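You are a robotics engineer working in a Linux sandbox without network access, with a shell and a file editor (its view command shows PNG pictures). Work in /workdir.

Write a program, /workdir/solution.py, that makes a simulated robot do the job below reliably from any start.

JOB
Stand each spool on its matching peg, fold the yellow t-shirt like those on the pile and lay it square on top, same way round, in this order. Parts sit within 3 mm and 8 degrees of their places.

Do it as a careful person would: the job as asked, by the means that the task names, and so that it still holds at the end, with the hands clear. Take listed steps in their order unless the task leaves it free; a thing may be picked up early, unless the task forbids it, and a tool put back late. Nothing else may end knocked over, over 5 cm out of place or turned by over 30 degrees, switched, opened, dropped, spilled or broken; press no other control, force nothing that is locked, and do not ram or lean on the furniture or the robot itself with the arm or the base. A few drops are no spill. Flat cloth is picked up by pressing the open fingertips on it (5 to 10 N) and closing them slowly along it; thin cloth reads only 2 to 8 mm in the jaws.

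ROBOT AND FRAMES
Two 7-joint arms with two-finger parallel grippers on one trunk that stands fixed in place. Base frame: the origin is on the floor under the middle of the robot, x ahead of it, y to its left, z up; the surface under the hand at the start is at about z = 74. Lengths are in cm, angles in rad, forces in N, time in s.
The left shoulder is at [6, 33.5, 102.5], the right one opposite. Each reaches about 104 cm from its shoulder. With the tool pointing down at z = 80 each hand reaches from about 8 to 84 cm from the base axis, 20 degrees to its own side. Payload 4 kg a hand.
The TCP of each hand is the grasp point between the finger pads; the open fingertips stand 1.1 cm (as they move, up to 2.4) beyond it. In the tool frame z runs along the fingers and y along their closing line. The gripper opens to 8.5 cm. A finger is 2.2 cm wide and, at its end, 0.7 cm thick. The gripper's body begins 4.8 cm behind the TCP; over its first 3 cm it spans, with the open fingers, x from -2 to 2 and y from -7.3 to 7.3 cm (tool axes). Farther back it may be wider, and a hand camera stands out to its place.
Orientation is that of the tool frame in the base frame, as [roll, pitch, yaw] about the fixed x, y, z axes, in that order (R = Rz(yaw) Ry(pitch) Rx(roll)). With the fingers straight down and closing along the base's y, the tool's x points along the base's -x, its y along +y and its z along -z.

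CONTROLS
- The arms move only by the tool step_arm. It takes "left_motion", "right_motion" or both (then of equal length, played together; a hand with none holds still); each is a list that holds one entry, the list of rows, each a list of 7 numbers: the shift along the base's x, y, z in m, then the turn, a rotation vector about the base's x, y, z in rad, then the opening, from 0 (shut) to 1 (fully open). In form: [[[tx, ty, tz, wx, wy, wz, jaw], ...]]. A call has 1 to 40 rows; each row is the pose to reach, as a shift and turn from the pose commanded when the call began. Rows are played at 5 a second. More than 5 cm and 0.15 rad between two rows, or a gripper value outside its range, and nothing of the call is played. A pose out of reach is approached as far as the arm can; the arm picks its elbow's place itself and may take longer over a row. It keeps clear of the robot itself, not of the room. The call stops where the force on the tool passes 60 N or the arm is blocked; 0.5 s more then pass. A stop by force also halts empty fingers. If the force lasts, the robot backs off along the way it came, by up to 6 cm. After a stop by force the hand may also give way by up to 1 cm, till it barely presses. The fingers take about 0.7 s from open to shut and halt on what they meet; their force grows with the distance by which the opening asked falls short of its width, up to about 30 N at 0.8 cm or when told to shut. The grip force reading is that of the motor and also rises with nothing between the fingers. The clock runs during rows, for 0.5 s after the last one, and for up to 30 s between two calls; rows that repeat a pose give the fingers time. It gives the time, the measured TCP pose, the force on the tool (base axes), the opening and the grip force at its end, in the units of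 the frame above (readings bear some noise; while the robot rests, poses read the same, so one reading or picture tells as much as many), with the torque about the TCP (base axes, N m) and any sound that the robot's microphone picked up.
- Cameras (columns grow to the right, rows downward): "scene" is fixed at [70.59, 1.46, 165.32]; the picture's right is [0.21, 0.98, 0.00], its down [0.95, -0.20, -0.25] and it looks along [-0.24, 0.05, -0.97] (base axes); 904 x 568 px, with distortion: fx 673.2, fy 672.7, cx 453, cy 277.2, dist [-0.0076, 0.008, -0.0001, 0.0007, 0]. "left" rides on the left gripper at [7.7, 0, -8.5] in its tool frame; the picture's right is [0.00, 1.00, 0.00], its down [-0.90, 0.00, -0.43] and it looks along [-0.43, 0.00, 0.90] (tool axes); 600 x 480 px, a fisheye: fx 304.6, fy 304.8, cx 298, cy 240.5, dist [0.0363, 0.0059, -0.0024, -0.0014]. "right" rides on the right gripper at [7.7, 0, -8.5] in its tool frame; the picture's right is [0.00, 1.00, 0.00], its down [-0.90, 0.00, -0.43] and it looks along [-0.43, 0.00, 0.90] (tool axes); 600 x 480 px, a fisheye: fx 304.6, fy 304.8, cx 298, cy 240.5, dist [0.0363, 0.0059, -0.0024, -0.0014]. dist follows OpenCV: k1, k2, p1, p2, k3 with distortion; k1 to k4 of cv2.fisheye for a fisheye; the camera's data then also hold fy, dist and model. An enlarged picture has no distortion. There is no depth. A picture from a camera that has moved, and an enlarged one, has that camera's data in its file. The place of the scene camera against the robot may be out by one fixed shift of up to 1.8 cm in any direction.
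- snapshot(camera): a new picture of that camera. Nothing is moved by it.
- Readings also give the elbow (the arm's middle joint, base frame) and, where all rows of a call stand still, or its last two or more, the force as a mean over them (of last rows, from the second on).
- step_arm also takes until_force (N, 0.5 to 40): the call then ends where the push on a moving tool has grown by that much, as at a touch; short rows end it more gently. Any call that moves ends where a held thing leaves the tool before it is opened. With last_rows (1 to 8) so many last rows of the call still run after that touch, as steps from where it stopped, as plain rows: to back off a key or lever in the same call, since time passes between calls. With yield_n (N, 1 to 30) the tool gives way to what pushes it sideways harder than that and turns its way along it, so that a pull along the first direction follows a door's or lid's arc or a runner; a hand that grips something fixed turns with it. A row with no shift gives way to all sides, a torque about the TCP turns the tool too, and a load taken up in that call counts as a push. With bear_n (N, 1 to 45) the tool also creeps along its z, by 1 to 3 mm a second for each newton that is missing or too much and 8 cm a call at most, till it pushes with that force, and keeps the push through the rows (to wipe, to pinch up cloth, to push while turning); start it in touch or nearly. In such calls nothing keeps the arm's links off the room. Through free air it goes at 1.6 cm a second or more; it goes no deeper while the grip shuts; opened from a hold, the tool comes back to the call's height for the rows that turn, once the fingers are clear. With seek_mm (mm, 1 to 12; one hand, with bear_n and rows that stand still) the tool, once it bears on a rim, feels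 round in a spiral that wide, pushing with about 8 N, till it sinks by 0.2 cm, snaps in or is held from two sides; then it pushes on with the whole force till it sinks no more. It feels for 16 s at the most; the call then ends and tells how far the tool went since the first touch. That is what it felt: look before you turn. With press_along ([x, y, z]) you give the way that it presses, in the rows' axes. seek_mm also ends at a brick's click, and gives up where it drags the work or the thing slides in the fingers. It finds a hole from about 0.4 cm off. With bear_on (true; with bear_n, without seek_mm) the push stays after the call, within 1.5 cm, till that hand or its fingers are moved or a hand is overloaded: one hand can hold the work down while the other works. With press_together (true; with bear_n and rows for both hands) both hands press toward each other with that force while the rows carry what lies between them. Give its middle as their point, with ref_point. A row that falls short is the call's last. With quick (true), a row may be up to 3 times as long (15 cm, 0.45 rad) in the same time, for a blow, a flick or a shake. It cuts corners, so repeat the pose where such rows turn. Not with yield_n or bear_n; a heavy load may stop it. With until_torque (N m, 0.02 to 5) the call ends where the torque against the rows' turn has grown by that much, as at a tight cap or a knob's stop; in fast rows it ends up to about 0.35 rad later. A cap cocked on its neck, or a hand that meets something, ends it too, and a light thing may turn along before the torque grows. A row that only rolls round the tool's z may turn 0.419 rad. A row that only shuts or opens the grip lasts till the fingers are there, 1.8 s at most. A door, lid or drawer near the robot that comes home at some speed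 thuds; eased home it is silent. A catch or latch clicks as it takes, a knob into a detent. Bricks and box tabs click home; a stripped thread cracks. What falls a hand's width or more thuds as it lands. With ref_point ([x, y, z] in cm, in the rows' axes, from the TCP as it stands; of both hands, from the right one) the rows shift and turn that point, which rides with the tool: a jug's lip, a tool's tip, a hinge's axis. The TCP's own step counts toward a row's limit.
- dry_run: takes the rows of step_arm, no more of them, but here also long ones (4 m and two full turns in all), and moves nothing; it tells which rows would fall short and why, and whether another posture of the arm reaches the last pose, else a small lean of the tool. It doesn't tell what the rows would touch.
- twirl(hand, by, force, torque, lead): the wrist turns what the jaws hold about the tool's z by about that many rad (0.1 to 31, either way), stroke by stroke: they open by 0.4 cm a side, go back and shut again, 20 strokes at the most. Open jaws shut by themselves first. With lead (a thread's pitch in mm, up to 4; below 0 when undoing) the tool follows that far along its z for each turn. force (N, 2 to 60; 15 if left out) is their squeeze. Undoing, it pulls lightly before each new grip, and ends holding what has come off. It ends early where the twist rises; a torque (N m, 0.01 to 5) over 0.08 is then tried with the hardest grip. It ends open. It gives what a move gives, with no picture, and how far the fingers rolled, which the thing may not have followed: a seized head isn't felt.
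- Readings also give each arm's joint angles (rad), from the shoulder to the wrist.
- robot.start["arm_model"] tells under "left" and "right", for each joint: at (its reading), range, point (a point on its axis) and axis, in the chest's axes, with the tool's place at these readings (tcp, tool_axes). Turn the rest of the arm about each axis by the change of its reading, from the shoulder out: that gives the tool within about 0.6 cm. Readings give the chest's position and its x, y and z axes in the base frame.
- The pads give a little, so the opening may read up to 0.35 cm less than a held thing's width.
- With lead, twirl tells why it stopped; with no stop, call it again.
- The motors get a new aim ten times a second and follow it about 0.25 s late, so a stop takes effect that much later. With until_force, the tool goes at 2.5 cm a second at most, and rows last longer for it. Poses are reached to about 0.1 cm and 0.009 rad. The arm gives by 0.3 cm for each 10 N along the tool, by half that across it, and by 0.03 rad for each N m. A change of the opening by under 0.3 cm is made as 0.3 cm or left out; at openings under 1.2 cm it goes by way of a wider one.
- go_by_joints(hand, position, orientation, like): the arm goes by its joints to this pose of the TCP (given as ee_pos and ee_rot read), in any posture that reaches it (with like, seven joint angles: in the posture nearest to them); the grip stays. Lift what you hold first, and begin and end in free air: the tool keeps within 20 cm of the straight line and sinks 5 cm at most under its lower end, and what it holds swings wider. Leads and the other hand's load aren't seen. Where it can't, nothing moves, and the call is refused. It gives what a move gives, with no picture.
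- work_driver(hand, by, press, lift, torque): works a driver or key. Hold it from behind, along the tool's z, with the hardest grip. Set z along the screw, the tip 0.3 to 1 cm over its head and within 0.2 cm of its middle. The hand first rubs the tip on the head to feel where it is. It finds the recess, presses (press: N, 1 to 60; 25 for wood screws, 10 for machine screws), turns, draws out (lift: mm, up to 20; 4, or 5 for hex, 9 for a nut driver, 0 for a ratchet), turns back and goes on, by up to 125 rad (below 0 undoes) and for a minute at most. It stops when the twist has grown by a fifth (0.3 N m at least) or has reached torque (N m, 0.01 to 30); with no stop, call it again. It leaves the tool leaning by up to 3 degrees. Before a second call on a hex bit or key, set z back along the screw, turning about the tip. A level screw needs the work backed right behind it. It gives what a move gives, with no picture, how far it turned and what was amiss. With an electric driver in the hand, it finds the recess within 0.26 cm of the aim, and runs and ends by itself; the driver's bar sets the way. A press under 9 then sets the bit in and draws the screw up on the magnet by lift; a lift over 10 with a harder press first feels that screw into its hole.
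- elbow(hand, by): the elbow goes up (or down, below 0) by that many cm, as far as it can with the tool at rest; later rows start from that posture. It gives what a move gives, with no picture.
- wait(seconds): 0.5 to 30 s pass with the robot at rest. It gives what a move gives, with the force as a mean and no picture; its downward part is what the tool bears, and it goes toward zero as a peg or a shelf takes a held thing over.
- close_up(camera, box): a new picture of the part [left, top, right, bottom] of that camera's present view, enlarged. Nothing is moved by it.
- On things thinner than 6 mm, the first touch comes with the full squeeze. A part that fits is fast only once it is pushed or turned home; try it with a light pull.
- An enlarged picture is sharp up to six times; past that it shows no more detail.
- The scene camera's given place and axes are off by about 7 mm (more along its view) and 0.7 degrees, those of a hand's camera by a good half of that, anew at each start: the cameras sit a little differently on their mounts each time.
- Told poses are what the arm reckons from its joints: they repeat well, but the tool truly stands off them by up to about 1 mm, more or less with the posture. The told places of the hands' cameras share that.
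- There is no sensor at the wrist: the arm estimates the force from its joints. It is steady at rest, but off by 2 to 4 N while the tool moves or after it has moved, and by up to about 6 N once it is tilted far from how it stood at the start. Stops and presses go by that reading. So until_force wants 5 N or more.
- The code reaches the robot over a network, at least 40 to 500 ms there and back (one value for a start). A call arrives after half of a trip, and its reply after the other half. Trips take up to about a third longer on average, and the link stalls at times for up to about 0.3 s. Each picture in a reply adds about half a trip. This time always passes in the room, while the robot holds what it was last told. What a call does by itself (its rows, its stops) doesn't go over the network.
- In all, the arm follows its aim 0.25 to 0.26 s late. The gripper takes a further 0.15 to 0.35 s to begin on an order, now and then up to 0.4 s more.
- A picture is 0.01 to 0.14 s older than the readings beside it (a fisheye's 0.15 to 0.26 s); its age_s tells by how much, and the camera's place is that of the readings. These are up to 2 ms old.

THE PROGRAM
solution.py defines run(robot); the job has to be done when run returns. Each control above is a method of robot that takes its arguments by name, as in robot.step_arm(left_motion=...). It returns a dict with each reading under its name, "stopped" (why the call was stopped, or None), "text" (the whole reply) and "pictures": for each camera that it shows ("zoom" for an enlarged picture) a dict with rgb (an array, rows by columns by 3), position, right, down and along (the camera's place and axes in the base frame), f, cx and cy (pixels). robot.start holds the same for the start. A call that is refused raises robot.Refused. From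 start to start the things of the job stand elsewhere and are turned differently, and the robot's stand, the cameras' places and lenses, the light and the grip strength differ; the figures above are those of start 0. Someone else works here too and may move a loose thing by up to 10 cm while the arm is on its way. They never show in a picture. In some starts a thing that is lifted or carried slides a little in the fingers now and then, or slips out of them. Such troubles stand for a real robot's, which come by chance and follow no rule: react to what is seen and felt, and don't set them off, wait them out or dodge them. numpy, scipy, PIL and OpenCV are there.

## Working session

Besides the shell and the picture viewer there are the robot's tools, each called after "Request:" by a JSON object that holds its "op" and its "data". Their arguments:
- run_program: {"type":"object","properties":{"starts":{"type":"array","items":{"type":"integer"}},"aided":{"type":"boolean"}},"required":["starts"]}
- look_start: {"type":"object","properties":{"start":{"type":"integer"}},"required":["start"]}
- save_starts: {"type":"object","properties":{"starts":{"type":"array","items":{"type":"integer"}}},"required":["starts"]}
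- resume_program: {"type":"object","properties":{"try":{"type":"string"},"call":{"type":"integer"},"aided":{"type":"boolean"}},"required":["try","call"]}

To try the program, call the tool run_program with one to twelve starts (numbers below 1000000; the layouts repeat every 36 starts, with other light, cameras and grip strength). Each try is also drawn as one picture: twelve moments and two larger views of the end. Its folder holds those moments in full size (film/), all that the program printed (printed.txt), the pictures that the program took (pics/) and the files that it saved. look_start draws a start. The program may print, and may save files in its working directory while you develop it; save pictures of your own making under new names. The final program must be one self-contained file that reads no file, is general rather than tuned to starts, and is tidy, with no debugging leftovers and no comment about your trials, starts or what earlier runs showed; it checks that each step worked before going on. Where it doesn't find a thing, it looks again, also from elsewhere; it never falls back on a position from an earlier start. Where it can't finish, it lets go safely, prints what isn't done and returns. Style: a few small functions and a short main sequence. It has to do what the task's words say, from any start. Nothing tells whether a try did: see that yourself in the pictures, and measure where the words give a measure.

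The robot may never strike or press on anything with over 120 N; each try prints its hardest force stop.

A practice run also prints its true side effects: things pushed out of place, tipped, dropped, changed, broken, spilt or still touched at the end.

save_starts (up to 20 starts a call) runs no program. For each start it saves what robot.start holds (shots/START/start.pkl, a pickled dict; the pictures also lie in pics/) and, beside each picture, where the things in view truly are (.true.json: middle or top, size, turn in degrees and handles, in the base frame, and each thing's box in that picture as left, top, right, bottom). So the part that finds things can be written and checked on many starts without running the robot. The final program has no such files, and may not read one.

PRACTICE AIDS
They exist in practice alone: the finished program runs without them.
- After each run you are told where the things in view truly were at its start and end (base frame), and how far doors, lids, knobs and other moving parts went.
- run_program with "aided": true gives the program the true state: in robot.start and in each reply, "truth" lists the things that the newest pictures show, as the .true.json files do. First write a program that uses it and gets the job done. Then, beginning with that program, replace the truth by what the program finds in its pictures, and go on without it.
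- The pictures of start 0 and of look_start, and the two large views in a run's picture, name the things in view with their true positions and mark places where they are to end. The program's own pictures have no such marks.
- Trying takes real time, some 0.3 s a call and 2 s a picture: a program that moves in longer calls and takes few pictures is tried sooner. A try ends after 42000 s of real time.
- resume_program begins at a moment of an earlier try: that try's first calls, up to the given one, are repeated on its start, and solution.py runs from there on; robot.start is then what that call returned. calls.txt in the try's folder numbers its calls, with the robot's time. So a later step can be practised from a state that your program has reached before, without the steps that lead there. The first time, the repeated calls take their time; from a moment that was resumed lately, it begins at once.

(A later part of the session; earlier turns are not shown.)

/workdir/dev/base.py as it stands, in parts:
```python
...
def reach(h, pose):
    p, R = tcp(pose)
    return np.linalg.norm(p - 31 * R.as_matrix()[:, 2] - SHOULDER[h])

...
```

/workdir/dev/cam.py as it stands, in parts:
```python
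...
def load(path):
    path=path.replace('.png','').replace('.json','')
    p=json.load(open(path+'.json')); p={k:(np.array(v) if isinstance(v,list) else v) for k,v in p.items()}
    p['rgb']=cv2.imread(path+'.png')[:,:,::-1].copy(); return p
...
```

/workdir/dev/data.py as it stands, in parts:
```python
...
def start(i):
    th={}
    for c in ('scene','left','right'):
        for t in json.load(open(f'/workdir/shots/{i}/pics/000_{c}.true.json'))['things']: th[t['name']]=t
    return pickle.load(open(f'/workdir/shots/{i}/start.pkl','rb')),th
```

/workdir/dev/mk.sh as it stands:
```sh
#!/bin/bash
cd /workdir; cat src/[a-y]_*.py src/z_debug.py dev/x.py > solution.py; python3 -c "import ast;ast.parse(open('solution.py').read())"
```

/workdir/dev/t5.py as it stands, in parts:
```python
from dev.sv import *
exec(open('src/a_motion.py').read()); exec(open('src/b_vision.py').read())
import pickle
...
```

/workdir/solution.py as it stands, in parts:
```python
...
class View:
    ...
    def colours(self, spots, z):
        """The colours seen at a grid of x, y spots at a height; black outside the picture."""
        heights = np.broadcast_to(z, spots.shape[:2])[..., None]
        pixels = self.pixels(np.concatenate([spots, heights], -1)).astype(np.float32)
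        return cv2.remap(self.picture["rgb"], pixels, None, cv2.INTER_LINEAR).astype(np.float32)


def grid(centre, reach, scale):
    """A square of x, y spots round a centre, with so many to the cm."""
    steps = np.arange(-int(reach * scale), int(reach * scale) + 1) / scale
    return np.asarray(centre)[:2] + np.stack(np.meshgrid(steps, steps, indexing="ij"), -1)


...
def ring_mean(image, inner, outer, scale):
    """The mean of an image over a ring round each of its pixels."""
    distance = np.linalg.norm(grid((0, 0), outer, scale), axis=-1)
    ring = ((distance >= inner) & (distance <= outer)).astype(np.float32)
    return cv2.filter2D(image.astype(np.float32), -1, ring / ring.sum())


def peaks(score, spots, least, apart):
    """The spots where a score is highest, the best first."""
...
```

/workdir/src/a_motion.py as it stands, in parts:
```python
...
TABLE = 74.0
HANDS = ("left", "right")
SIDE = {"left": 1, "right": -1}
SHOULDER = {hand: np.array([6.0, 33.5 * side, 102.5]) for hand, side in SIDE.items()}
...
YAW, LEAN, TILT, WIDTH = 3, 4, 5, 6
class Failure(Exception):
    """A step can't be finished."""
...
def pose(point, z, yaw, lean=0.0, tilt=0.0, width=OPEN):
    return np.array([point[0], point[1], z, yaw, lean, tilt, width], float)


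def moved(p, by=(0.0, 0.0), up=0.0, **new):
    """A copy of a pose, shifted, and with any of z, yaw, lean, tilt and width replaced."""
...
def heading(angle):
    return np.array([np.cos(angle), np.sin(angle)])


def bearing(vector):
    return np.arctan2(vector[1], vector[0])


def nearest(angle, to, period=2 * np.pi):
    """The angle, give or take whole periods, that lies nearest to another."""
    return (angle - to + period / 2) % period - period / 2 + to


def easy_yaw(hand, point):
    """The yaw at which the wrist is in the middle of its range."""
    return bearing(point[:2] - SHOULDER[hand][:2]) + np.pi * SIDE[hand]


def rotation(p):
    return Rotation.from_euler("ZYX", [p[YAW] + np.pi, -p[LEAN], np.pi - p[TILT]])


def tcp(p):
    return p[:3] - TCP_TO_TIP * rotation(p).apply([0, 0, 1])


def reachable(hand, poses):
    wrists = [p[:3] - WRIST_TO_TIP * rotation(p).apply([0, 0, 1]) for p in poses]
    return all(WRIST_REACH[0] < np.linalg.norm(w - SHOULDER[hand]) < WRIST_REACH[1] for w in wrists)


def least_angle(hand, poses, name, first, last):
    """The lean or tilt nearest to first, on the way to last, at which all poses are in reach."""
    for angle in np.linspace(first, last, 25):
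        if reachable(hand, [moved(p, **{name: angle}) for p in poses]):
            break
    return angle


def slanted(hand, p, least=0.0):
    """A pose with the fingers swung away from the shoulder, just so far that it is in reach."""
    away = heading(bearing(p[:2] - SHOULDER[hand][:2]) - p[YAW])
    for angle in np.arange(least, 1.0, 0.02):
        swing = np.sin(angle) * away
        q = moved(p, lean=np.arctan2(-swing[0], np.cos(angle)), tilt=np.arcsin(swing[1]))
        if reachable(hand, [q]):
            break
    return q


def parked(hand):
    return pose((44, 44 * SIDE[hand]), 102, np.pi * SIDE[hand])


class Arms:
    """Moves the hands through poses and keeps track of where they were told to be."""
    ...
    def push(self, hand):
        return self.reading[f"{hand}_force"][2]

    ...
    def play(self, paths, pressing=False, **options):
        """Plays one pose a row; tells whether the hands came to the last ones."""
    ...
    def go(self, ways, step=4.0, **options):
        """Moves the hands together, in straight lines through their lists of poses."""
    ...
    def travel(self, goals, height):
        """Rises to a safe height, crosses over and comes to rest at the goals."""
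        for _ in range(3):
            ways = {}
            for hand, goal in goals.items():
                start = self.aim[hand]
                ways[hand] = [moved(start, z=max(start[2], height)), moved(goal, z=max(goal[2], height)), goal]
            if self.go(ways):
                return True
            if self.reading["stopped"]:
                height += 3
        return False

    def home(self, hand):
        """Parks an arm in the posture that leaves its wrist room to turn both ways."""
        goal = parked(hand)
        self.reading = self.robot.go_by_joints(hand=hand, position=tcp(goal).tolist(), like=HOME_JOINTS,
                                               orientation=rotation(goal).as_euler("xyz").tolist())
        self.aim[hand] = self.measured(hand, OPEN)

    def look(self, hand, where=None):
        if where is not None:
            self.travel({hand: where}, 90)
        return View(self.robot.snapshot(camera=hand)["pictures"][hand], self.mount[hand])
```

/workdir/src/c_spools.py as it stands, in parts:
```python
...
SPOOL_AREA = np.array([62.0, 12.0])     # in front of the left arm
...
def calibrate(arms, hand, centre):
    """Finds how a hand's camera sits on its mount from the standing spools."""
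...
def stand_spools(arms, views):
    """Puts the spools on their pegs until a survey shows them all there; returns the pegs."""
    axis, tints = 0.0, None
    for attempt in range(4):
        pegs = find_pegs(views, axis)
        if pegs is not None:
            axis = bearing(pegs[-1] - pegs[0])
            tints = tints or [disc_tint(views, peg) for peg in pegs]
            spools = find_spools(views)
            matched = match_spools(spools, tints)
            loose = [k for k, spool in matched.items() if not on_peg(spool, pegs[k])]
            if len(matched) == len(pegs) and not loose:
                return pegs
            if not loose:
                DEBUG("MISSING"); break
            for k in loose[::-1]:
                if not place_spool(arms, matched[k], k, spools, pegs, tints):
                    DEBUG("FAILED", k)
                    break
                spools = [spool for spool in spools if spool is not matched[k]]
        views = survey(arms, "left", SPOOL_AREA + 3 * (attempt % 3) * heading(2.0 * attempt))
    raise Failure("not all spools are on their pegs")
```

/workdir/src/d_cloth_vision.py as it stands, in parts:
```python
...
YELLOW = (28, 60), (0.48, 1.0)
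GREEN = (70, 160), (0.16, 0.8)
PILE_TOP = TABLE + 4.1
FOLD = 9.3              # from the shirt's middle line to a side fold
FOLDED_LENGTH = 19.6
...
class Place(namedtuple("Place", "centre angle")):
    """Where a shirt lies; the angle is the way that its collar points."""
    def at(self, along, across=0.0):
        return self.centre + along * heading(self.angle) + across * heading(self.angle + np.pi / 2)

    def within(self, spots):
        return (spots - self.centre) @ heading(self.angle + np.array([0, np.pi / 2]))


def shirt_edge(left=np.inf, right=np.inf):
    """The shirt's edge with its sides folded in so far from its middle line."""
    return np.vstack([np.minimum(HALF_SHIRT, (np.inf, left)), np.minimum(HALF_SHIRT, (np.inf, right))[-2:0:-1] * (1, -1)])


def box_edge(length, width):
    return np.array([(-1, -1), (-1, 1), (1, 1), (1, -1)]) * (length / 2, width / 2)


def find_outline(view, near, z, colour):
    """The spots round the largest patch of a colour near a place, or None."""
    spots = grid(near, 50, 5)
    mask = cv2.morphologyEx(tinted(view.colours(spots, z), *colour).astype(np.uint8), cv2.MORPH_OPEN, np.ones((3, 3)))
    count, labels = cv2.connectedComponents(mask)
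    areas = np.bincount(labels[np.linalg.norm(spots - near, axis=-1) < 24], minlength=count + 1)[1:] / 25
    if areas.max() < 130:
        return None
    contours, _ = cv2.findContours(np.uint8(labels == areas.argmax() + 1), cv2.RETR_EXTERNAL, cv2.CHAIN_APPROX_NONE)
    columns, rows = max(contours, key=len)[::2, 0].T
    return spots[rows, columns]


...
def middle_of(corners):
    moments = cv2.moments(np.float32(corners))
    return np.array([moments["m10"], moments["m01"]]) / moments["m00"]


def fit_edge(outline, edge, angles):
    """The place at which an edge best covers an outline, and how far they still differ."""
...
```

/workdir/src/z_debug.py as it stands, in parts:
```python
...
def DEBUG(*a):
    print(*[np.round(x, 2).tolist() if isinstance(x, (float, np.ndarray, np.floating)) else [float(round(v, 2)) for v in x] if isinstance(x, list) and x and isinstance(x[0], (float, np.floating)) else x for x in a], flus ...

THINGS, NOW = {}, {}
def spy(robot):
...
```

View /workdir/dev/o.jpg

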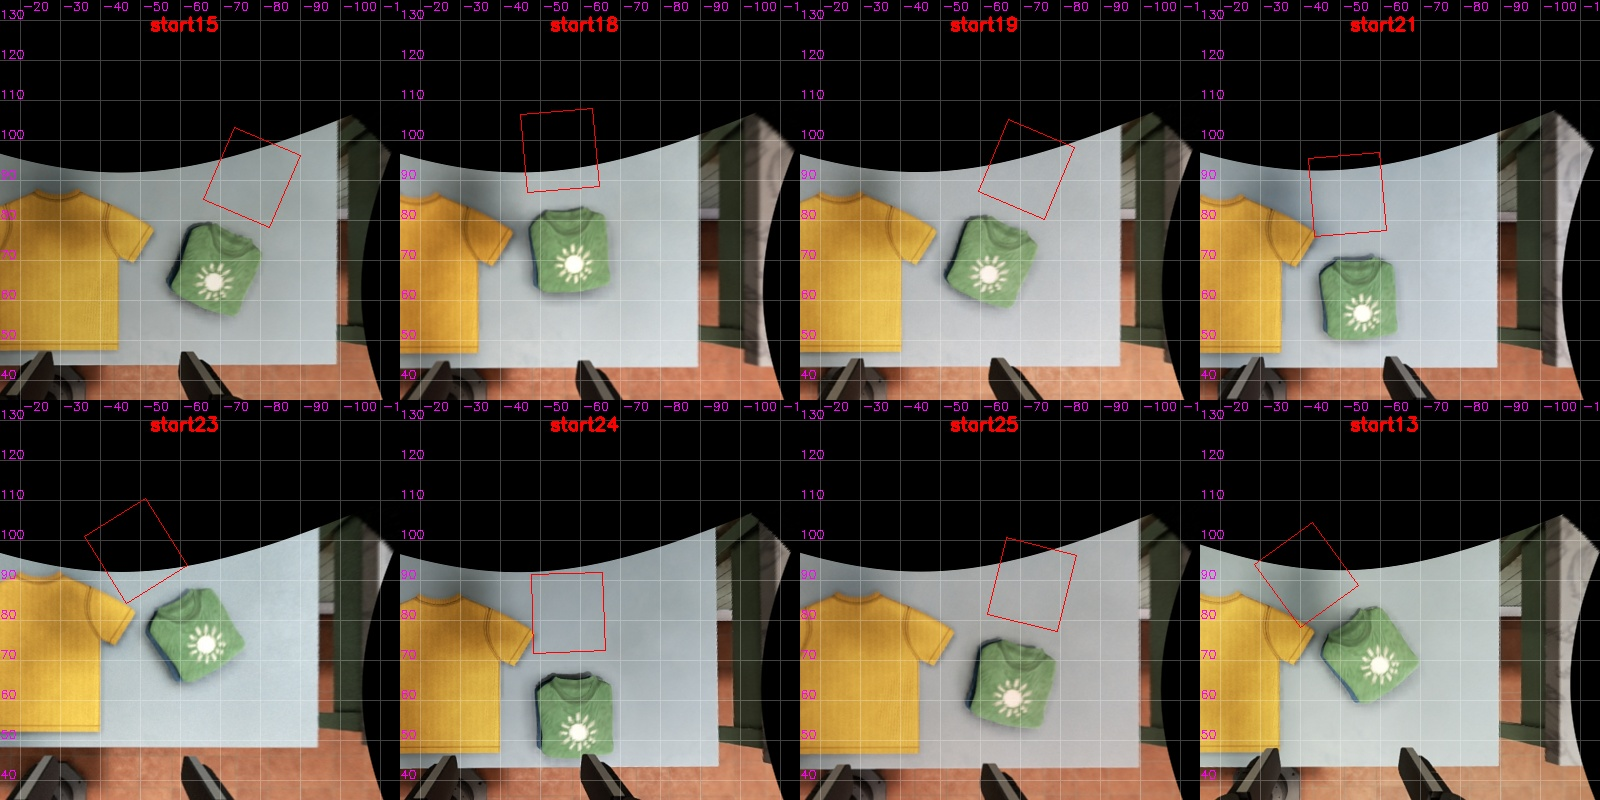

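```bash
cd /workdir; awk '/^def run/,0' runs/008_start7/solution.py; grep -n "least_lean(h" runs/008_start7/solution.py; cut -c1-200 runs/008_start7/printed.txt | grep -v "^rows" | head -40; cat runs/027_start25/printed.txt | cut -c1-200 | head
```

```text
def run(robot):
    g = Rig(robot)
    x0, yc = 47, -15
    g.go(left=[[45, 15, 95, REV["left"], .3, 0, 3.4]], right=[[68, -15, 95, REV["right"], .3, 0, 3.4]])
    side_fold(g, x0, yc, 1)
    side_fold(g, x0, yc, -1, zend=(1.3, 1.9))
    g.go(left=[[48, 5, 92, 1.5*np.pi, -.3, 0, 4.4]], right=[[55, -38, 92, -1.5*np.pi, -.3, 0, 4.4]])
    snap(g)
86:def least_lean(h, poses, lo=0.0, lim=70.5):
113:        p[4] = least_lean(h, [p, q, top], 0.5 if h == "left" and s > 0 else .3)
   l tip [45.0, 15.0, 95.0] err ([0.05, 0.0, 0.04], 0.003) F [0.1, -0.7, -0.2] w 3.32 g 0.1 
   r tip [68.0, -15.0, 95.0] err ([0.01, 0.02, 0.04], 0.004) F [-0.5, -0.8, 0.0] w 3.32 g 0.0
   l tip [49.2, -0.9, 80.85] err ([0.02, -0.0, 0.06], 0.004) F [0.8, 0.3, 3.1] w 4.33 g 0.0 
   r tip [76.5, 6.8, 80.85] err ([-0.02, -0.0, -0.07], 0.002) F [0.0, -1.0, 0.4] w 4.28 g 0.0
   l tip [49.2, -0.9, 73.85] err ([0.07, -0.03, 0.2], 0.004) F [0.5, -1.5, 7.9] w 4.33 g 0.1 
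   r tip [76.5, 6.8, 73.85] err ([0.02, 0.05, 0.21], 0.005) F [-0.2, -0.8, 5.6] w 4.28 g 1.0
   l tip [49.2, -2.9, 74.0] err ([0.14, 0.05, 0.27], 0.007) F [0.6, 2.7, 6.4] w 0.4 g 10.7 
   r tip [76.5, 4.8, 74.0] err ([0.04, 0.11, 0.25], 0.005) F [0.2, 2.0, 4.0] w 0.4 g 10.9
   l tip [49.2, -9.1, 75.3] err ([0.03, -0.06, 0.03], 0.003) F [0.9, -0.8, 2.8] w 0.4 g 10.5 
   r tip [76.5, -16.8, 75.4] err ([0.07, -0.01, 0.05], 0.004) F [-0.8, -0.2, 1.4] w 0.4 g 11.2
   l tip [49.2, -14.6, 84.3] err ([-0.01, 0.03, -0.01], 0.001) F [0.4, -0.1, 0.6] w 1.99 g 0.1 
   r tip [76.5, -22.3, 84.4] err ([-0.04, -0.05, -0.02], 0.005) F [1.4, -0.4, -0.2] w 1.99 g 0.1
{'centre': [67.4, -17.4, 74.4], 'top_z': 75.8, 'own_corners': [[47.1, -29.5, 74.2], [47.3, -12.3, 75.8], [76.6, -20.5, 75.3], [77.7, -37.5, 74.3]], 'lies_open': 0.79, 'neck': [85.5, -14.4, 74.2]}
   l tip [49.2, -29.1, 80.85] err ([0.05, 0.01, -0.06], 0.005) F [0.9, -1.5, 0.6] w 4.41 g 0.1 
   r tip [76.5, -36.8, 80.85] err ([0.07, 0.08, 0.01], 0.003) F [0.0, 0.3, 0.4] w 4.43 g 0.1
   l tip [49.2, -29.1, 73.85] err ([0.02, -0.04, 0.21], 0.004) F [0.7, -0.7, 4.4] w 4.43 g 0.6 
   r tip [76.5, -36.8, 73.85] err ([0.06, 0.05, 0.16], 0.004) F [-1.1, -0.1, 4.1] w 4.43 g 0.2
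   l tip [49.2, -27.1, 74.0] err ([0.04, -0.16, 0.29], 0.004) F [0.4, -4.1, 5.0] w 0.36 g 7.9 
   r tip [76.5, -34.8, 74.0] err ([0.13, 0.01, 0.25], 0.009) F [0.4, -1.3, 3.0] w 0.4 g 10.6
   l tip [49.2, -20.9, 75.3] err ([-0.0, -0.02, 0.04], 0.004) F [0.6, -0.2, 2.7] w 0.36 g 7.8 
   r tip [76.5, -13.2, 75.9] err ([0.09, 0.15, 0.03], 0.005) F [-0.4, 0.0, 1.5] w 0.4 g 10.8
   l tip [49.2, -15.4, 84.3] err ([0.07, -0.01, -0.06], 0.004) F [1.1, 0.2, 1.9] w 1.95 g 0.0 
   r tip [76.5, -7.7, 84.9] err ([0.05, -0.02, -0.11], 0.003) F [-0.5, 0.6, 2.5] w 1.99 g 0.1
{'centre': [67.4, -15.3, 74.7], 'top_z': 76.4, 'own_corners': [[47.5, -18.8, 75.7], [47.4, -12.8, 75.8], [76.5, -20.9, 75.2], [77.2, -10.9, 75.8]], 'lies_open': 0.55, 'neck': [85.4, -14.9, 74.2]}
   l tip [48.0, 5.0, 92.0] err ([0.0, 0.01, 0.02], 0.004) F [-0.6, -0.3, -1.0] w 4.37 g 0.0 
   r tip [55.0, -38.0, 92.0] err ([-0.01, -0.04, 0.02], 0.006) F [1.1, 1.6, -0.8] w 4.47 g 0.1
mount [0.39, -0.13, 0.55] [-0.21, 0.34, -0.06]
match [0.16, 0.1, 0.18, 0.14, 0.15] [78.0, 78.0, 78.0, 78.0, 77.9]
pick 4 [46.83, -12.16] [46.98, -12.16] 2.3 0.2 3.01
hole off [-0.09, -0.1] peg [73.07, 9.49]
seat -0.07 None 3.01
pick 3 [61.09, 0.66] [61.16, 0.57] 2.6 0.2 2.83
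hole off [0.08, -0.2] peg [68.48, 9.39]
seat 0.01 None 2.83
pick 2 [52.89, -4.5] [52.97, -4.58] 2.46 0.2 2.97
hole off [-0.02, -0.11] peg [63.89, 9.48]
```

```bash
cd /workdir; python3 - <<'E'
import re
s=open('src/a_motion.py').read()
old=s[s.index("def slanted"):s.index("def parked")]
new='''def slanted(hand, p, usual=0.0):
    """A pose with the fingers swung away from the shoulder, as nearly by the usual angle as is in reach."""
    away = heading(bearing(p[:2] - SHOULDER[hand][:2]) - p[YAW])
    swings = usual + np.array(sorted(np.arange(-40, 41) * 0.02, key=abs))
    options = [moved(p, lean=p[LEAN] - swing * away[0], tilt=p[TILT] + swing * away[1]) for swing in swings]
    return next((option for option in options if reachable(hand, [option])), options[0])


def touching(p):
    """A pose raised so that the lowest corner of the fingertips, not their middle, is at its height."""
    return moved(p, up=0.9 * abs(np.sin(p[LEAN])) + 0.7 * abs(np.sin(p[TILT])))


'''
s=s.replace(old,new)
open('src/a_motion.py','w').write(s)
s=open('src/c_spools.py').read()
s=s.replace("for attempt in range(4):","for attempt in range(10):")
open('src/c_spools.py','w').write(s)

s=open('src/d_cloth_vision.py').read()
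s+='''

def sight_cloth(arms, near, z, colour, height):
    """A view of a shirt and its outline; looks again from elsewhere while it doesn't show."""
    for shift in ((-12, 0), (-18, 14), (-14, -16), (0, 0)):
        view = arms.look("right", slanted("right", pose(near + shift, height, -np.pi), 0.3))
        outline = find_outline(view, near + shift + (12, 0), z, colour)
        if outline is not None:
            return view, outline
    raise Failure("a shirt can't be found")


def see_folded(arms, near, z, colour, edge):
    """The place of a folded shirt; its print lies off the middle, opposite the collar."""
    view, outline = sight_cloth(arms, near, z, colour, z + 22)
    middle = middle_of(outline)
    spots = grid(middle, 8, 5)
    white = ring_mean(view.colours(spots, z)[..., 2], 0, 1.8, 5) * (np.linalg.norm(spots - middle, axis=-1) < 6)
    place, misfit = fit_edge(outline, edge, [bearing(middle - peaks(white, spots, 0, 20)[0])])
    DEBUG("folded", place.centre, np.degrees(place.angle), "misfit", misfit, "print", place.within(peaks(white, spots, 0, 20)[0]), "extent", place.within(outline).min(0), place.within(outline).max(0)); truths(place)
    return place


def see_pile(arms, near):
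    for _ in range(2):
        pile = see_folded(arms, near, PILE_TOP - 0.8, GREEN, box_edge(18.5, 17))
        if np.linalg.norm(pile.centre - near) < 6:
            break
        near = pile.centre
    return pile


def see_shirt(arms, expected):
    """How many folds the yellow shirt has, and its place."""
    _, outline = sight_cloth(arms, expected.centre, TABLE + 0.6, YELLOW, 106)
    edges = shirt_edge(), shirt_edge(FOLD), shirt_edge(FOLD, FOLD), PACKET
    fits = [fit_edge(outline, edge, [expected.angle]) for edge in edges]
    folds = int(np.argmin([misfit for _, misfit in fits]))
    DEBUG("shirt", folds, fits[folds][0].centre, np.degrees(fits[folds][0].angle), [m for _, m in fits], "extent", fits[folds][0].within(outline).min(0), fits[folds][0].within(outline).max(0)); truths(fits[folds][0])
    if fits[folds][1] > 5:
        raise Failure("the shirt lies crumpled")
    return folds, fits[folds][0]
'''
s=s.replace('''def find_outline''','''PACKET = box_edge(FOLDED_LENGTH - 0.6, 17.3)


def find_outline''')
open('src/d_cloth_vision.py','w').write(s)
E
cat > src/e_cloth.py <<'E'


# ---------------------------------------------------------------- folding

PINCH = TABLE - 0.17    # where open fingertips press on flat cloth hard enough to gather it
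CLEAR = 86.0


def holds_cloth(arms, hands):
    return all(0.15 < arms.width(hand) < 1.3 for hand in hands)


def draw_back(arms):
    """Takes both hands up and apart, and the left one out of the way."""
    arms.go({hand: [moved(arms.aim[hand], z=max(arms.aim[hand][2], 82)),
                    slanted(hand, moved(arms.aim[hand], (-3, 10 * SIDE[hand]), z=90))] for hand in HANDS})
    arms.travel({"left": parked("left")}, 92)


def press(arms, poses):
    if not arms.travel({hand: moved(p, up=5) for hand, p in poses.items()}, CLEAR):
        raise Failure("the hands can't get to the shirt")
    arms.go({hand: [moved(p, up=1.5), moved(p, up=0.6), p, p] for hand, p in poses.items()}, step=3, pressing=True)


def pinch(arms, grips, inward):
    """Presses open fingertips on cloth and closes them; the finger on the inward side stands still."""
    press(arms, grips)
    paths = {}
    for hand, p in grips.items():
        shares = [*np.linspace(0, 1 - 1.2 / p[WIDTH], 9)[1:], 1, 1]
        paths[hand] = [moved(p, inward * share * (p[WIDTH] - 0.4) / 2, 0.15 * share, width=(1 - share) * p[WIDTH])
                       for share in shares]
    arms.play(paths, pressing=True)
    DEBUG("pinch", [arms.width(h) for h in grips], [arms.push(h) for h in grips], [arms.aim[h][LEAN] for h in grips])
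    return holds_cloth(arms, grips)


def release(arms, hands, onward, width):
    """Opens the jaws and strokes them off the cloth."""
    arms.play({hand: [moved(arms.aim[hand], width=width)] for hand in hands})
    arms.go({hand: [moved(arms.aim[hand], onward), moved(arms.aim[hand], 1.1 * onward, 5)] for hand in hands}, step=1.5)


def swing(arms, ways):
    """Carries pinched cloth through poses; if a hand loses it early on, lays it back. Tells which way it went."""
    if arms.go(ways, step=3) and holds_cloth(arms, ways):
        return 1
    passed = int(np.argmin([np.linalg.norm(p[:3] - arms.aim["right"][:3]) for p in ways["right"]]))
    way = 1 if passed > len(ways["right"]) / 2 else -1
    DEBUG("SWING LOST", passed, [arms.width(h) for h in ways], arms.reading["stopped"])
    arms.go({hand: poses[passed::way] for hand, poses in ways.items()}, step=3)
    return way


def fold_side(arms, shirt, side, deeper):
    """Pinches the hem and the sleeve of one side and swings them over the fold line."""
    inward, width = -side * heading(shirt.angle + np.pi / 2), 4.4
    grips, ways = {}, {}
    for hand, along, across, lean, rest in (("left", -17, 11.9, 0.4 + 0.1 * side, 1.3),
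                                            ("right", 10.3, 19.6, 0.3, 1.65 - 0.25 * side)):
        radius, arc = across + 0.2 - FOLD, np.linspace(0, np.pi, 13)
        slack = 1 - 0.1 * np.abs(np.sin(2 * arc))
        spots = [across + width / 2, *(FOLD + radius * slack * np.cos(arc)), FOLD - radius - 5]
        heights = [PINCH - deeper, *(TABLE + 0.4 + (rest - 0.4) * arc / np.pi + (radius - 0.3) * slack * np.sin(arc)), 80]
        poses = [pose(shirt.at(along, side * spot), z, shirt.angle + np.pi * SIDE[hand], 0, 0.04 * side, 0)
                 for spot, z in zip(spots, heights)]
        lean = least_angle(hand, poses + [moved(poses[0], up=5)], "lean", lean, 0.85)
        poses = [touching(moved(p, lean=lean)) for p in poses]
        grips[hand], ways[hand] = moved(poses[0], width=width), poses[2:-1]
    if pinch(arms, grips, inward):
        release(arms, HANDS, 5 * swing(arms, ways) * inward, 2)
    else:
        release(arms, HANDS, -2 * inward, width)
    draw_back(arms)


def steer_shirt(arms, shirt, goal, thickness):
    """Presses on both halves of the shirt, slides it to a goal and turns it there."""
    def on(centre, angle):
        return {hand: touching(slanted(hand, pose(Place(centre, angle).at(along), z, angle + yaw, width=0), 0.35))
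                for hand, along, z, yaw in (("left", -10.5, TABLE + 0.1, 1.5 * np.pi),
                                            ("right", 10.5, TABLE + thickness, -0.5 * np.pi))}

    press(arms, on(*shirt))
    way = [on(centre, shirt.angle) for centre in np.linspace(shirt.centre, goal.centre, 4)[1:]]
    turns = int(np.ceil(abs(goal.angle - shirt.angle) / 0.11))
    way += [on(goal.centre, angle) for angle in np.linspace(shirt.angle, goal.angle, turns + 1)[1:]]
    arms.go({hand: [poses[hand] for poses in way] for hand in HANDS}, step=2.5, pressing=True)
    reached = Place((arms.aim["left"][:2] + arms.aim["right"][:2]) / 2, arms.aim["right"][YAW] + np.pi / 2)
    DEBUG("steered", reached.centre, np.degrees(reached.angle), [arms.push(h) for h in HANDS])
    draw_back(arms)
    return reached


def fold_collar(arms, shirt, deeper):
    """Pinches the shoulders, draws the shirt toward the robot and lays them over onto the hem."""
    crease = Place(shirt.at(19.1), shirt.angle + np.pi)
    onward, radius = heading(crease.angle), 14.5

    def holds(hand, along, across, z, tilt=0.0, width=0.0):
        side = SIDE[hand]
        return pose(crease.at(along, side * across), z, crease.angle + 1.5 * np.pi * side, -0.35, tilt * side, width)

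    arc = np.linspace(0.35, np.pi, 19)
    slack = (1 - 0.08 * np.minimum(1, (arc - 0.35) / 0.5) - 0.1 * np.sin(arc) ** 4
             - 0.06 * np.abs(np.sin(2 * arc)) * (arc > np.pi / 2))
    spots = [1.9, *(-radius * slack * np.cos(arc))]
    heights = [TABLE + 2, *(TABLE + 0.8 + radius * slack * np.sin(arc) + 2 * np.maximum(0, 2 * arc / np.pi - 1))]
    grips = {hand: touching(holds(hand, 2.8, 7.0, PINCH - deeper, 0.08, 6)) for hand in HANDS}
    ways = {hand: [slanted(hand, holds(hand, spot, 7.25, z)) for spot, z in zip(spots, heights)] for hand in HANDS}
    way = swing(arms, ways) if pinch(arms, grips, onward) else -1
    release(arms, HANDS, 6 * way * onward, 2.5)
    draw_back(arms)
    return Place(crease.at(FOLDED_LENGTH / 2), crease.angle) if way > 0 else shirt


def fold_shirt(arms, near, room):
    """Folds the sides in, turns the shirt round and folds it in half; room is how far left it may reach."""
    folds, shirt = see_shirt(arms, Place(near, 0.0))
    folds, shirt = see_shirt(arms, shirt)
    middle = np.array([shirt.centre[0], min(room - 23.5, -5)])
    tries = [0, 0, 0]
    for _ in range(12):
        if folds == 1 and shirt.centre[1] < middle[1] - 3 and shirt.centre[1] < -17.5:
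            shirt = steer_shirt(arms, shirt, Place(middle, 0.0), 0.25)
        elif folds == 2 and abs(shirt.angle + np.pi) > 0.2:
            shirt = steer_shirt(arms, shirt, Place(middle, -np.pi), 0.45)
        elif folds == 2:
            shirt = fold_collar(arms, shirt, 0.08 * tries[2])
            tries[2] += 1
        else:
            fold_side(arms, shirt, (1, -1)[folds], 0.08 * tries[folds])
            tries[folds] += 1
        folds, shirt = see_shirt(arms, shirt)
        if folds == 3:
            return shirt
        if max(tries) > 3:
            break
    raise Failure("the shirt isn't folded")


# ---------------------------------------------------------------- laying the shirt on the pile

BEHIND = FOLDED_LENGTH + 6.3    # from the pile's middle to the middle of the shirt that waits beyond its collar
SCOOP_TILT = 0.55


def off_by(place, goal):
    """How far the corners of a folded shirt are from where they belong."""
    return np.linalg.norm(place.centre - goal.centre) + 10 * abs(nearest(place.angle - goal.angle, 0))


def slide_packet(arms, places, z):
    """Presses the open right hand on the folded shirt and slides it from the first place through the others."""
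    twist = easy_yaw("right", places[-1].centre) - places[-1].angle
    poses = [pose(place.at(-2.5), z, place.angle + twist) for place in places]
    lean = least_angle("right", poses + [moved(poses[-1], up=5)], "lean", 0.45, 0.85)
    poses = [touching(moved(p, up=1.25 * (1 - np.cos(lean)), lean=lean)) for p in poses]
    press(arms, {"right": poses[0]})
    arms.go({"right": poses[1:]}, step=3, pressing=True)
    DEBUG("slid", lean, arms.push("right"))
    arms.go({"right": [moved(arms.aim["right"], up=6)]})


def stage_packet(arms, packet, pile):
    """Slides the folded shirt round the pile until it lies in line with it, beyond its collar."""
    goal = Place(pile.at(BEHIND), pile.angle)
    for _ in range(4):
        beside = pile.within(packet.centre)[0] < BEHIND - 5
        slide_packet(arms, [packet, *([Place(goal.at(0, 20), goal.angle)] if beside else []), goal], TABLE - 0.2)
        packet = see_folded(arms, goal.centre, TABLE + 2, YELLOW, PACKET)
        if off_by(packet, goal) < 2.5:
            return packet
    raise Failure("the folded shirt can't be brought to the pile")


def scoop(arms, packet):
    """Slips one finger under the folded edge and closes the other on top."""
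    edge = Place(packet.at(-FOLDED_LENGTH / 2), packet.angle)
    hand = slanted("right", pose(edge.at(2.9), TABLE + 1, packet.angle - np.pi / 2, 0, SCOOP_TILT))
    sin, cos = np.sin(hand[TILT]), np.cos(hand[TILT])

    def lower_finger(along, z, width):
        back = 5.615 - np.sqrt(5.715 ** 2 - (width / 2 - 0.5) ** 2)     # open fingers are shorter
        spot, z = edge.at(along + width / 2 * cos + back * sin), z + width / 2 * sin - back * cos
        return touching(pose(spot, z, *hand[YAW:WIDTH], width))

    arms.travel({"right": lower_finger(-0.8, TABLE + 1.5, 6)}, CLEAR)
    arms.go({"right": [lower_finger(-0.8, TABLE + 0.05, 6)] * 2}, step=0.8, pressing=True)
    closing = [lower_finger(3.7 * share - 0.8, TABLE + 0.05, 6 * (1 - share)) for share in np.linspace(0, 0.8, 9)[1:]]
    arms.play({"right": closing + [lower_finger(2.9, TABLE + 0.15, 0)] * 2}, pressing=True)
    DEBUG("scoop", arms.width("right"), arms.push("right"), hand[LEAN], hand[TILT])
    return holds_cloth(arms, ["right"])


def draw_onto(arms, pile):
    """Draws the held shirt up over the pile's collar and lays its folded edge on that of the pile."""
    way = [(17.7, 5, SCOOP_TILT), (14.2, 9, SCOOP_TILT), (9, 12.5, SCOOP_TILT), (3, 14, SCOOP_TILT),
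           (-1.2, 14.5, SCOOP_TILT), (-4.6, 11, SCOOP_TILT), (-6.5, 7.5, 0.5), (-6.8, 5.2, 0.5)]
    poses = [pose(pile.at(along), TABLE + up, pile.angle - np.pi / 2, 0, tilt, 0) for along, up, tilt in way]
    arms.go({"right": [slanted("right", p) for p in poses]}, step=2.3)
    DEBUG("drawn", arms.width("right"), arms.push("right"))


def withdraw(arms, back):
    here = moved(arms.aim["right"], up=0.5, width=2.5)
    arms.play({"right": [here]})
    away = [moved(here, 4 * back, 0.3), moved(here, 4.5 * back, 6, tilt=0.3)]
    arms.go({"right": [slanted("right", p) for p in away]}, step=2)


def stack_shirt(arms, packet, pile):
    for _ in range(3):
        packet = stage_packet(arms, packet, pile)
        if scoop(arms, packet):
            draw_onto(arms, pile)
            withdraw(arms, -heading(pile.angle))
            break
        withdraw(arms, np.zeros(2))
    packet = see_folded(arms, pile.centre, PILE_TOP + 2, YELLOW, PACKET)
    DEBUG("FINAL", pile.within(packet.centre), np.degrees(packet.angle - pile.angle))
    if off_by(packet, pile) > 2.5:
        raise Failure("the shirt isn't square on the pile")
E
cat > src/f_main.py <<'E'


# ---------------------------------------------------------------- the job

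SHIRT_AREA = np.array([68.0, -20.0])


def clear_hands(arms):
    """Lets go of anything held where it is, and parks both arms."""
    for hand in HANDS:
        arms.play({hand: [moved(arms.aim[hand], width=max(arms.aim[hand][WIDTH], 4.6))]})
        arms.travel({hand: parked(hand)}, 92)


def do_job(arms):
    for hand in HANDS:
        arms.home(hand)
    calibrate(arms, "right", SPOOL_AREA - (4, 12))
    arms.travel({"right": parked("right")}, 92)
    pegs = stand_spools(arms, calibrate(arms, "left", SPOOL_AREA))
    DEBUG("SPOOLS DONE", arms.reading["clock"], arms.mount)
    arms.travel({"left": parked("left")}, 92)
    packet = fold_shirt(arms, SHIRT_AREA, pegs[:, 1].min() - 2.6)
    packet = see_folded(arms, packet.centre, TABLE + 2, YELLOW, PACKET)
    stack_shirt(arms, packet, see_pile(arms, SHIRT_AREA - (4, 36)))


def run(robot):
    arms = Arms(robot)
    try:
        do_job(arms)
        print("Done: the spools are on their pegs and the folded shirt is on the pile.")
    except (Failure, robot.Refused) as reason:
        print(f"Not finished: {reason}.")
    clear_hands(arms)
E
cat >> src/z_debug.py <<'E'

def truths(place):
    t = NOW.get("yellow t-shirt")
    if t:
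        f = lambda p: np.round([*place.within(np.array(p[:2])), p[2] - 74], 1).tolist()
        print("   T c", f(t["centre"]), "top", t["top_z"], "neck", f(t["neck"]), "corners", *[f(p) for p in t["own_corners"]], flush=True)
E
cat > dev/x.py <<'E'

_run = run
def run(robot):
    spy(robot); _run(robot)
E
dev/mk.sh; python3 -c "
exec(open('solution.py').read())
print(slanted('right',pose((97,-50),74,-3.3,0,0),.35), slanted('right',pose((46,-43),80,-1.7,0,.5)))"
```

```text
[ 9.70000000e+01 -5.00000000e+01  7.40000000e+01 -3.30000000e+00
  7.09844008e-01  1.48823520e-02  8.50000000e+00] [ 4.60000000e+01 -4.30000000e+01  8.00000000e+01 -1.70000000e+00
  6.22733283e-03  4.40324039e-01  8.50000000e+00]
```

```bash
cd /workdir; cat > dev/mock.py <<'E'
import pickle, glob
for f in sorted(glob.glob("/workdir/src/[a-y]_*.py")): exec(open(f).read())
DEBUG=lambda *a:None; truths=lambda p:None
import sys, traceback
class Mock:
    class Refused(Exception): pass
    def __init__(s):
        s.P={h:(tcp(parked(h)),rotation(parked(h))) for h in HANDS}; s.w={h:8.5 for h in HANDS}; s.rows=0; s.bad={}; s.start=s.read()
    def read(s):
        d={"stopped":None,"clock":s.rows/5}
        for h in HANDS:
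            d.update({h+"_ee_pos":s.P[h][0],h+"_ee_rot":s.P[h][1].as_euler("xyz"),h+"_force":[0,0,0],h+"_gripper_width":max(s.w[h],.4),h+"_grasp_force":0})
        return d
    def step_arm(s,**k):
        who=[f.name for f in traceback.extract_stack() if f.name not in("<module>","play","go","step_arm","travel","fold_shirt","stack_shirt")]
        for h in HANDS:
            if h+"_motion" not in k: continue
            p0,R0=s.P[h]; last=s.P[h]
            for r in k[h+"_motion"][0]:
                p,R=p0+100*np.array(r[:3]),Rotation.from_rotvec(r[3:6])*R0
                if np.linalg.norm(p-last[0])>5 or (R*last[1].inv()).magnitude()>.15: s.bad[h[0]+" ROW "+"/".join(who)]=round(float(np.linalg.norm(p-last[0])),1),round((R*last[1].inv()).magnitude(),2)
                d=np.linalg.norm(p-31.05*R.apply([0,0,1])-SHOULDER[h])
                if not 27.5<d<71.5: key=h[0]+" "+"/".join(who); s.bad[key]=max(s.bad.get(key,50),round(float(d),1),key=lambda v:abs(v-50))
                last=(p,R); s.w[h]=r[6]*8.5
            s.P[h]=last; n=len(k[h+"_motion"][0])
        s.rows+=n+2.5
        return s.read()
L=pickle.load(open('dev/layouts.pkl','rb'))
for i in sorted(L):
    x0,yc,px,py,t=L[i]
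    if px is None: px,py,t=x0+15,yc-36,0
    robot=Mock(); arms=Arms(robot); st={"folds":0}; leans=[]
    _fs,_fc=globals().setdefault("FS",fold_side),globals().setdefault("FC",fold_collar)
    def fold_side(a,s,side,d): FS(a,s,side,d); st["folds"]+=1
    def fold_collar(a,s,d): st["folds"]+=1; return FC(a,s,d)
    def look(a,near,h): a.travel({"right":slanted("right",pose(near+(-12,0),h,-np.pi),.3)},90)
    def see_shirt(a,e): look(a,e.centre,106); return st["folds"],(e if st["folds"] else Place(np.array([x0+20,yc]),0.))
    pile=Place(np.array([px,py]),np.radians(t))
    def see_folded(a,near,z,c,e): look(a,near,z+22); return Place(near,pile.angle)
    DEBUG=lambda *a: leans.append(np.round(a[3],2).tolist() if a[0]=="pinch" else round(float(a[1]),2) if a[0]=="slid" else np.round(a[3:],2).tolist()) if a[0] in("pinch","slid","scoop") else None
    pk=fold_shirt(arms,SHIRT_AREA,yc+36.9); stack_shirt(arms,pk,pile); clear_hands(arms)
    print(i,L[i],"%.0fs"%(robot.rows/5),leans,robot.bad)
E
dev/py dev/mock.py 2>&1 | cut -c1-420
```

```text
0 (52.0, -15.0, 72.7, -51.3, 5.0) 128s [[0.5, 0.62], [0.6, 0.32], [-0.35, -0.35], 0.67, [0.0, 0.55]] {'l fold_side/fold_side/pinch/press': 71.6, 'r stage_packet/see_folded/look': 72.1, 'r scoop': 73.9}
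1 (47.0, -15.0, 62.1, -50.7, 7.0) 127s [[0.5, 0.46], [0.44, 0.3], [-0.35, -0.35], 0.45, [0.0, 0.55]] {'l fold_side/fold_side/pinch/press': 71.9}
2 (47.0, -20.0, 63.1, -57.3, -25.0) 142s [[0.5, 0.35], [0.3, 0.3], [-0.35, -0.35], 0.57, [0.0, 0.55]] {'r fold_side/fold_side/pinch/press': 71.9}
3 (47.0, -10.0, 59.3, -45.4, -15.0) 125s [[0.5, 0.57], [0.3, 0.3], [-0.35, -0.35], 0.45, [0.0, 0.55]] {'r fold_side/fold_side/pinch/press': 71.6}
4 (47.0, -20.0, 61.1, -58.6, 9.0) 142s [[0.5, 0.35], [0.3, 0.3], [-0.35, -0.35], 0.45, [0.0, 0.55]] {'r fold_side/fold_side/pinch/press': 71.9}
5 (52.0, -25.0, 68.2, -60.7, 4.0) 146s [[0.5, 0.41], [0.39, 0.35], [-0.35, -0.35], 0.6, [0.0, 0.55]] {'r fold_side/fold_side/pinch/press': 71.8, 'l fold_side/fold_side/pinch/press': 72.0, 'l fold_collar/fold_collar/release': 72.7, 'l fold_collar/fold_collar/draw_back': 72.7, 'r stage_packet/see_folded/look': 72.0, 'r scoop': 72.5}
6 (47.0, -20.0, 58.0, -53.8, 4.0) 142s [[0.5, 0.35], [0.3, 0.3], [-0.35, -0.35], 0.45, [0.0, 0.55]] {'r fold_side/fold_side/pinch/press': 71.9}
7 (47.0, -15.0, 59.0, -51.8, -20.0) 127s [[0.5, 0.46], [0.44, 0.3], [-0.35, -0.35], 0.45, [0.0, 0.55]] {'l fold_side/fold_side/pinch/press': 71.9}
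8 (47.0, -20.0, 61.7, -55.5, -25.0) 142s [[0.5, 0.35], [0.3, 0.3], [-0.35, -0.35], 0.5, [0.0, 0.55]] {'r fold_side/fold_side/pinch/press': 71.9}
9 (47.0, -10.0, 57.7, -45.1, -7.0) 125s [[0.5, 0.57], [0.3, 0.3], [-0.35, -0.35], 0.45, [0.0, 0.55]] {'r fold_side/fold_side/pinch/press': 71.6}
10 (47.0, -20.0, 62.5, -56.3, -13.0) 142s [[0.5, 0.35], [0.3, 0.3], [-0.35, -0.35], 0.45, [0.0, 0.55]] {'r fold_side/fold_side/pinch/press': 71.9, 'r stage_packet/see_folded/look': 71.8}
11 (47.0, -15.0, 67.3, -52.5, 13.0) 128s [[0.5, 0.46], [0.44, 0.3], [-0.35, -0.35], 0.45, [0.0, 0.55]] {'l fold_side/fold_side/pinch/press': 71.9, 'r stage_packet/see_folded/look': 72.8}
12 (47.0, -20.0, 68.5, -57.7, 38.0) 144s [[0.5, 0.35], [0.3, 0.3], [-0.35, -0.35], 0.45, [0.0, 0.55]] {'r fold_side/fold_side/pinch/press': 71.9}
13 (47.0, -20.0, 70.3, -56.8, 36.0) 144s [[0.5, 0.35], [0.3, 0.3], [-0.35, -0.35], 0.45, [0.0, 0.55]] {'r fold_side/fold_side/pinch/press': 71.9}
14 (47.0, -20.0, 65.3, -56.7, -8.0) 142s [[0.5, 0.35], [0.3, 0.3], [-0.35, -0.35], 0.5, [0.0, 0.55]] {'r fold_side/fold_side/pinch/press': 71.9, 'r stage_packet/see_folded/look': 72.6}
15 (47.0, -30.0, 66.7, -67.9, -23.0) 148s [[0.5, 0.3], [0.55, 0.3], [-0.35, -0.35], 0.78, [-0.0, 0.57]] {'l fold_side/fold_side/pinch/press': 71.7, 'r scoop': 72.7}
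16 (52.0, -25.0, 67.6, -62.8, -6.0) 146s [[0.5, 0.41], [0.39, 0.35], [-0.35, -0.35], 0.63, [0.0, 0.55]] {'r fold_side/fold_side/pinch/press': 71.8, 'l fold_side/fold_side/pinch/press': 72.0, 'l fold_collar/fold_collar/release': 72.7, 'l fold_collar/fold_collar/draw_back': 72.7, 'r stage_packet/see_folded/look': 72.3, 'r scoop': 72.5}
17 (47.0, -25.0, 64.3, -61.7, 1.0) 144s [[0.5, 0.3], [0.3, 0.3], [-0.35, -0.35], 0.5, [0.0, 0.55]] {'r stage_packet/see_folded/look': 72.3}
18 (47.0, -20.0, 71.5, -57.2, 5.0) 143s [[0.5, 0.35], [0.3, 0.3], [-0.35, -0.35], 0.67, [-0.01, 0.57]] {'r fold_side/fold_side/pinch/press': 71.9, 'r stage_packet/see_folded/look': 72.1, 'r scoop': 73.6}
19 (47.0, -25.0, 68.8, -61.5, -23.0) 145s [[0.5, 0.3], [0.3, 0.3], [-0.35, -0.35], 0.82, [0.0, 0.55]] {'r scoop': 72.8}
20 (47.0, -15.0, 60.1, -53.6, 16.0) 127s [[0.5, 0.46], [0.44, 0.3], [-0.35, -0.35], 0.45, [0.0, 0.55]] {'l fold_side/fold_side/pinch/press': 71.9}
21 (47.0, -20.0, 60.5, -54.1, 5.0) 142s [[0.5, 0.35], [0.3, 0.3], [-0.35, -0.35], 0.45, [0.0, 0.55]] {'r fold_side/fold_side/pinch/press': 71.9}
22 (47.0, -10.0, 58.6, -46.5, 12.0) 125s [[0.5, 0.57], [0.3, 0.3], [-0.35, -0.35], 0.45, [0.0, 0.55]] {'r fold_side/fold_side/pinch/press': 71.6}
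23 (52.0, -25.0, 75.3, -62.7, 32.0) 147s [[0.5, 0.41], [0.39, 0.35], [-0.35, -0.35], 0.65, [-0.14, 0.69]] {'r fold_side/fold_side/pinch/press': 71.8, 'l fold_side/fold_side/pinch/press': 72.0, 'l fold_collar/fold_collar/release': 72.7, 'l fold_collar/fold_collar/draw_back': 72.7, 'r stage_packet/see_folded/look': 71.9, 'r scoop': 73.8}
24 (47.0, -25.0, 55.9, -58.0, 2.0) 144s [[0.5, 0.3], [0.3, 0.3], [-0.35, -0.35], 0.45, [0.0, 0.55]] {}
25 (47.0, -30.0, 63.7, -66.8, -14.0) 148s [[0.5, 0.3], [0.55, 0.3], [-0.35, -0.35], 0.6, [0.0, 0.55]] {'l fold_side/fold_side/pinch/press': 71.7, 'r stage_packet/see_folded/look': 72.1}
26 (47.0, -15.0, 58.1, -53.1, 3.0) 127s [[0.5, 0.46], [0.44, 0.3], [-0.35, -0.35], 0.45, [0.0, 0.55]] {'l fold_side/fold_side/pinch/press': 71.9}
27 (47.0, -15.0, 58.9, -52.5, 4.0) 127s [[0.5, 0.46], [0.44, 0.3], [-0.35, -0.35], 0.45, [0.0, 0.55]] {'l fold_side/fold_side/pinch/press': 71.9}
28 (47.0, -20.0, None, None, None) 142s [[0.5, 0.35], [0.3, 0.3], [-0.35, -0.35], 0.45, [0.0, 0.55]] {'r fold_side/fold_side/pinch/press': 71.9}
29 (47.0, -20.0, None, None, None) 142s [[0.5, 0.35], [0.3, 0.3], [-0.35, -0.35], 0.45, [0.0, 0.55]] {'r fold_side/fold_side/pinch/press': 71.9}
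30 (47.0, -20.0, None, None, None) 142s [[0.5, 0.35], [0.3, 0.3], [-0.35, -0.35], 0.45, [0.0, 0.55]] {'r fold_side/fold_side/pinch/press': 71.9}
31 (47.0, -20.0, 67.5, -59.2, 26.0) 143s [[0.5, 0.35], [0.3, 0.3], [-0.35, -0.35], 0.45, [0.0, 0.55]] {'r fold_side/fold_side/pinch/press': 71.9, 'r stage_packet/see_folded/look': 71.6}
32 (47.0, -25.0, 69.1, -63.5, 14.0) 145s [[0.5, 0.3], [0.3, 0.3], [-0.35, -0.35], 0.58, [-0.01, 0.57]] {'r stage_packet/see_folded/look': 72.4, 'r scoop': 72.4}
33 (52.0, -10.0, None, None, None) 126s [[0.5, 0.76], [0.32, 0.37], [-0.35, -0.35], 0.47, [0.0, 0.55]] {'l fold_side/fold_side/pinch/press': 72.0, 'r stage_packet/see_folded/look': 72.4, 'r scoop': 71.6}
34 (47.0, -20.0, None, None, None) 142s [[0.5, 0.35], [0.3, 0.3], [-0.35, -0.35], 0.45, [0.0, 0.55]] {'r fold_side/fold_side/pinch/press': 71.9}
35 (47.0, -20.0, 56.3, -53.8, -2.0) 142s [[0.5, 0.35], [0.3, 0.3], [-0.35, -0.35], 0.45, [0.0, 0.55]] {'r fold_side/fold_side/pinch/press': 71.9}
```

```bash
cd /workdir; python3 - <<'E'
s=open('src/a_motion.py').read()
s=s.replace('''                start = self.aim[hand]
                ways[hand] = [moved(start, z=max(start[2], height)), moved(goal, z=max(goal[2], height)), goal]
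''','''                ways[hand] = [slanted(hand, moved(p, z=max(p[2], height))) for p in (self.aim[hand], goal)] + [goal]
''')
open('src/a_motion.py','w').write(s)
s=open('src/e_cloth.py').read()
s=s.replace('''    arms.go({hand: [moved(arms.aim[hand], onward), moved(arms.aim[hand], 1.1 * onward, 5)] for hand in hands}, step=1.5)
''','''    arms.go({hand: [slanted(hand, moved(arms.aim[hand], share * onward, up)) for share, up in ((1, 0), (1.1, 5))]
             for hand in hands}, step=1.5)
''')
s=s.replace('''    arms.go({hand: [moved(arms.aim[hand], z=max(arms.aim[hand][2], 82)),
                    slanted(hand, moved(arms.aim[hand], (-3, 10 * SIDE[hand]), z=90))] for hand in HANDS})
''','''    arms.go({hand: [slanted(hand, moved(arms.aim[hand], by, z=z)) for by, z in (((0, 0), 83), ((-3, 10 * side), 90))]
             for hand, side in SIDE.items()})
''')
open('src/e_cloth.py','w').write(s)
E
dev/py dev/mock.py 2>&1 | grep -v '{}$' | cut -c1-420; dev/mk.sh
```

```text
0 (52.0, -15.0, 72.7, -51.3, 5.0) 128s [[0.5, 0.62], [0.6, 0.32], [-0.35, -0.35], 0.67, [0.0, 0.55]] {'r scoop': 73.9}
5 (52.0, -25.0, 68.2, -60.7, 4.0) 146s [[0.5, 0.41], [0.39, 0.35], [-0.35, -0.35], 0.6, [0.0, 0.55]] {'r scoop': 72.5}
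15 (47.0, -30.0, 66.7, -67.9, -23.0) 148s [[0.5, 0.3], [0.55, 0.3], [-0.35, -0.35], 0.78, [-0.0, 0.57]] {'r scoop': 72.7}
16 (52.0, -25.0, 67.6, -62.8, -6.0) 146s [[0.5, 0.41], [0.39, 0.35], [-0.35, -0.35], 0.63, [0.0, 0.55]] {'r scoop': 72.5}
18 (47.0, -20.0, 71.5, -57.2, 5.0) 144s [[0.5, 0.35], [0.3, 0.3], [-0.35, -0.35], 0.67, [-0.01, 0.57]] {'r scoop': 73.6}
19 (47.0, -25.0, 68.8, -61.5, -23.0) 145s [[0.5, 0.3], [0.3, 0.3], [-0.35, -0.35], 0.82, [0.0, 0.55]] {'r scoop': 72.8}
23 (52.0, -25.0, 75.3, -62.7, 32.0) 148s [[0.5, 0.41], [0.39, 0.35], [-0.35, -0.35], 0.65, [-0.14, 0.69]] {'r scoop': 73.8}
32 (47.0, -25.0, 69.1, -63.5, 14.0) 146s [[0.5, 0.3], [0.3, 0.3], [-0.35, -0.35], 0.58, [-0.01, 0.57]] {'r scoop': 72.4}
33 (52.0, -10.0, None, None, None) 126s [[0.5, 0.76], [0.32, 0.37], [-0.35, -0.35], 0.47, [0.0, 0.55]] {'r scoop': 71.6}
```

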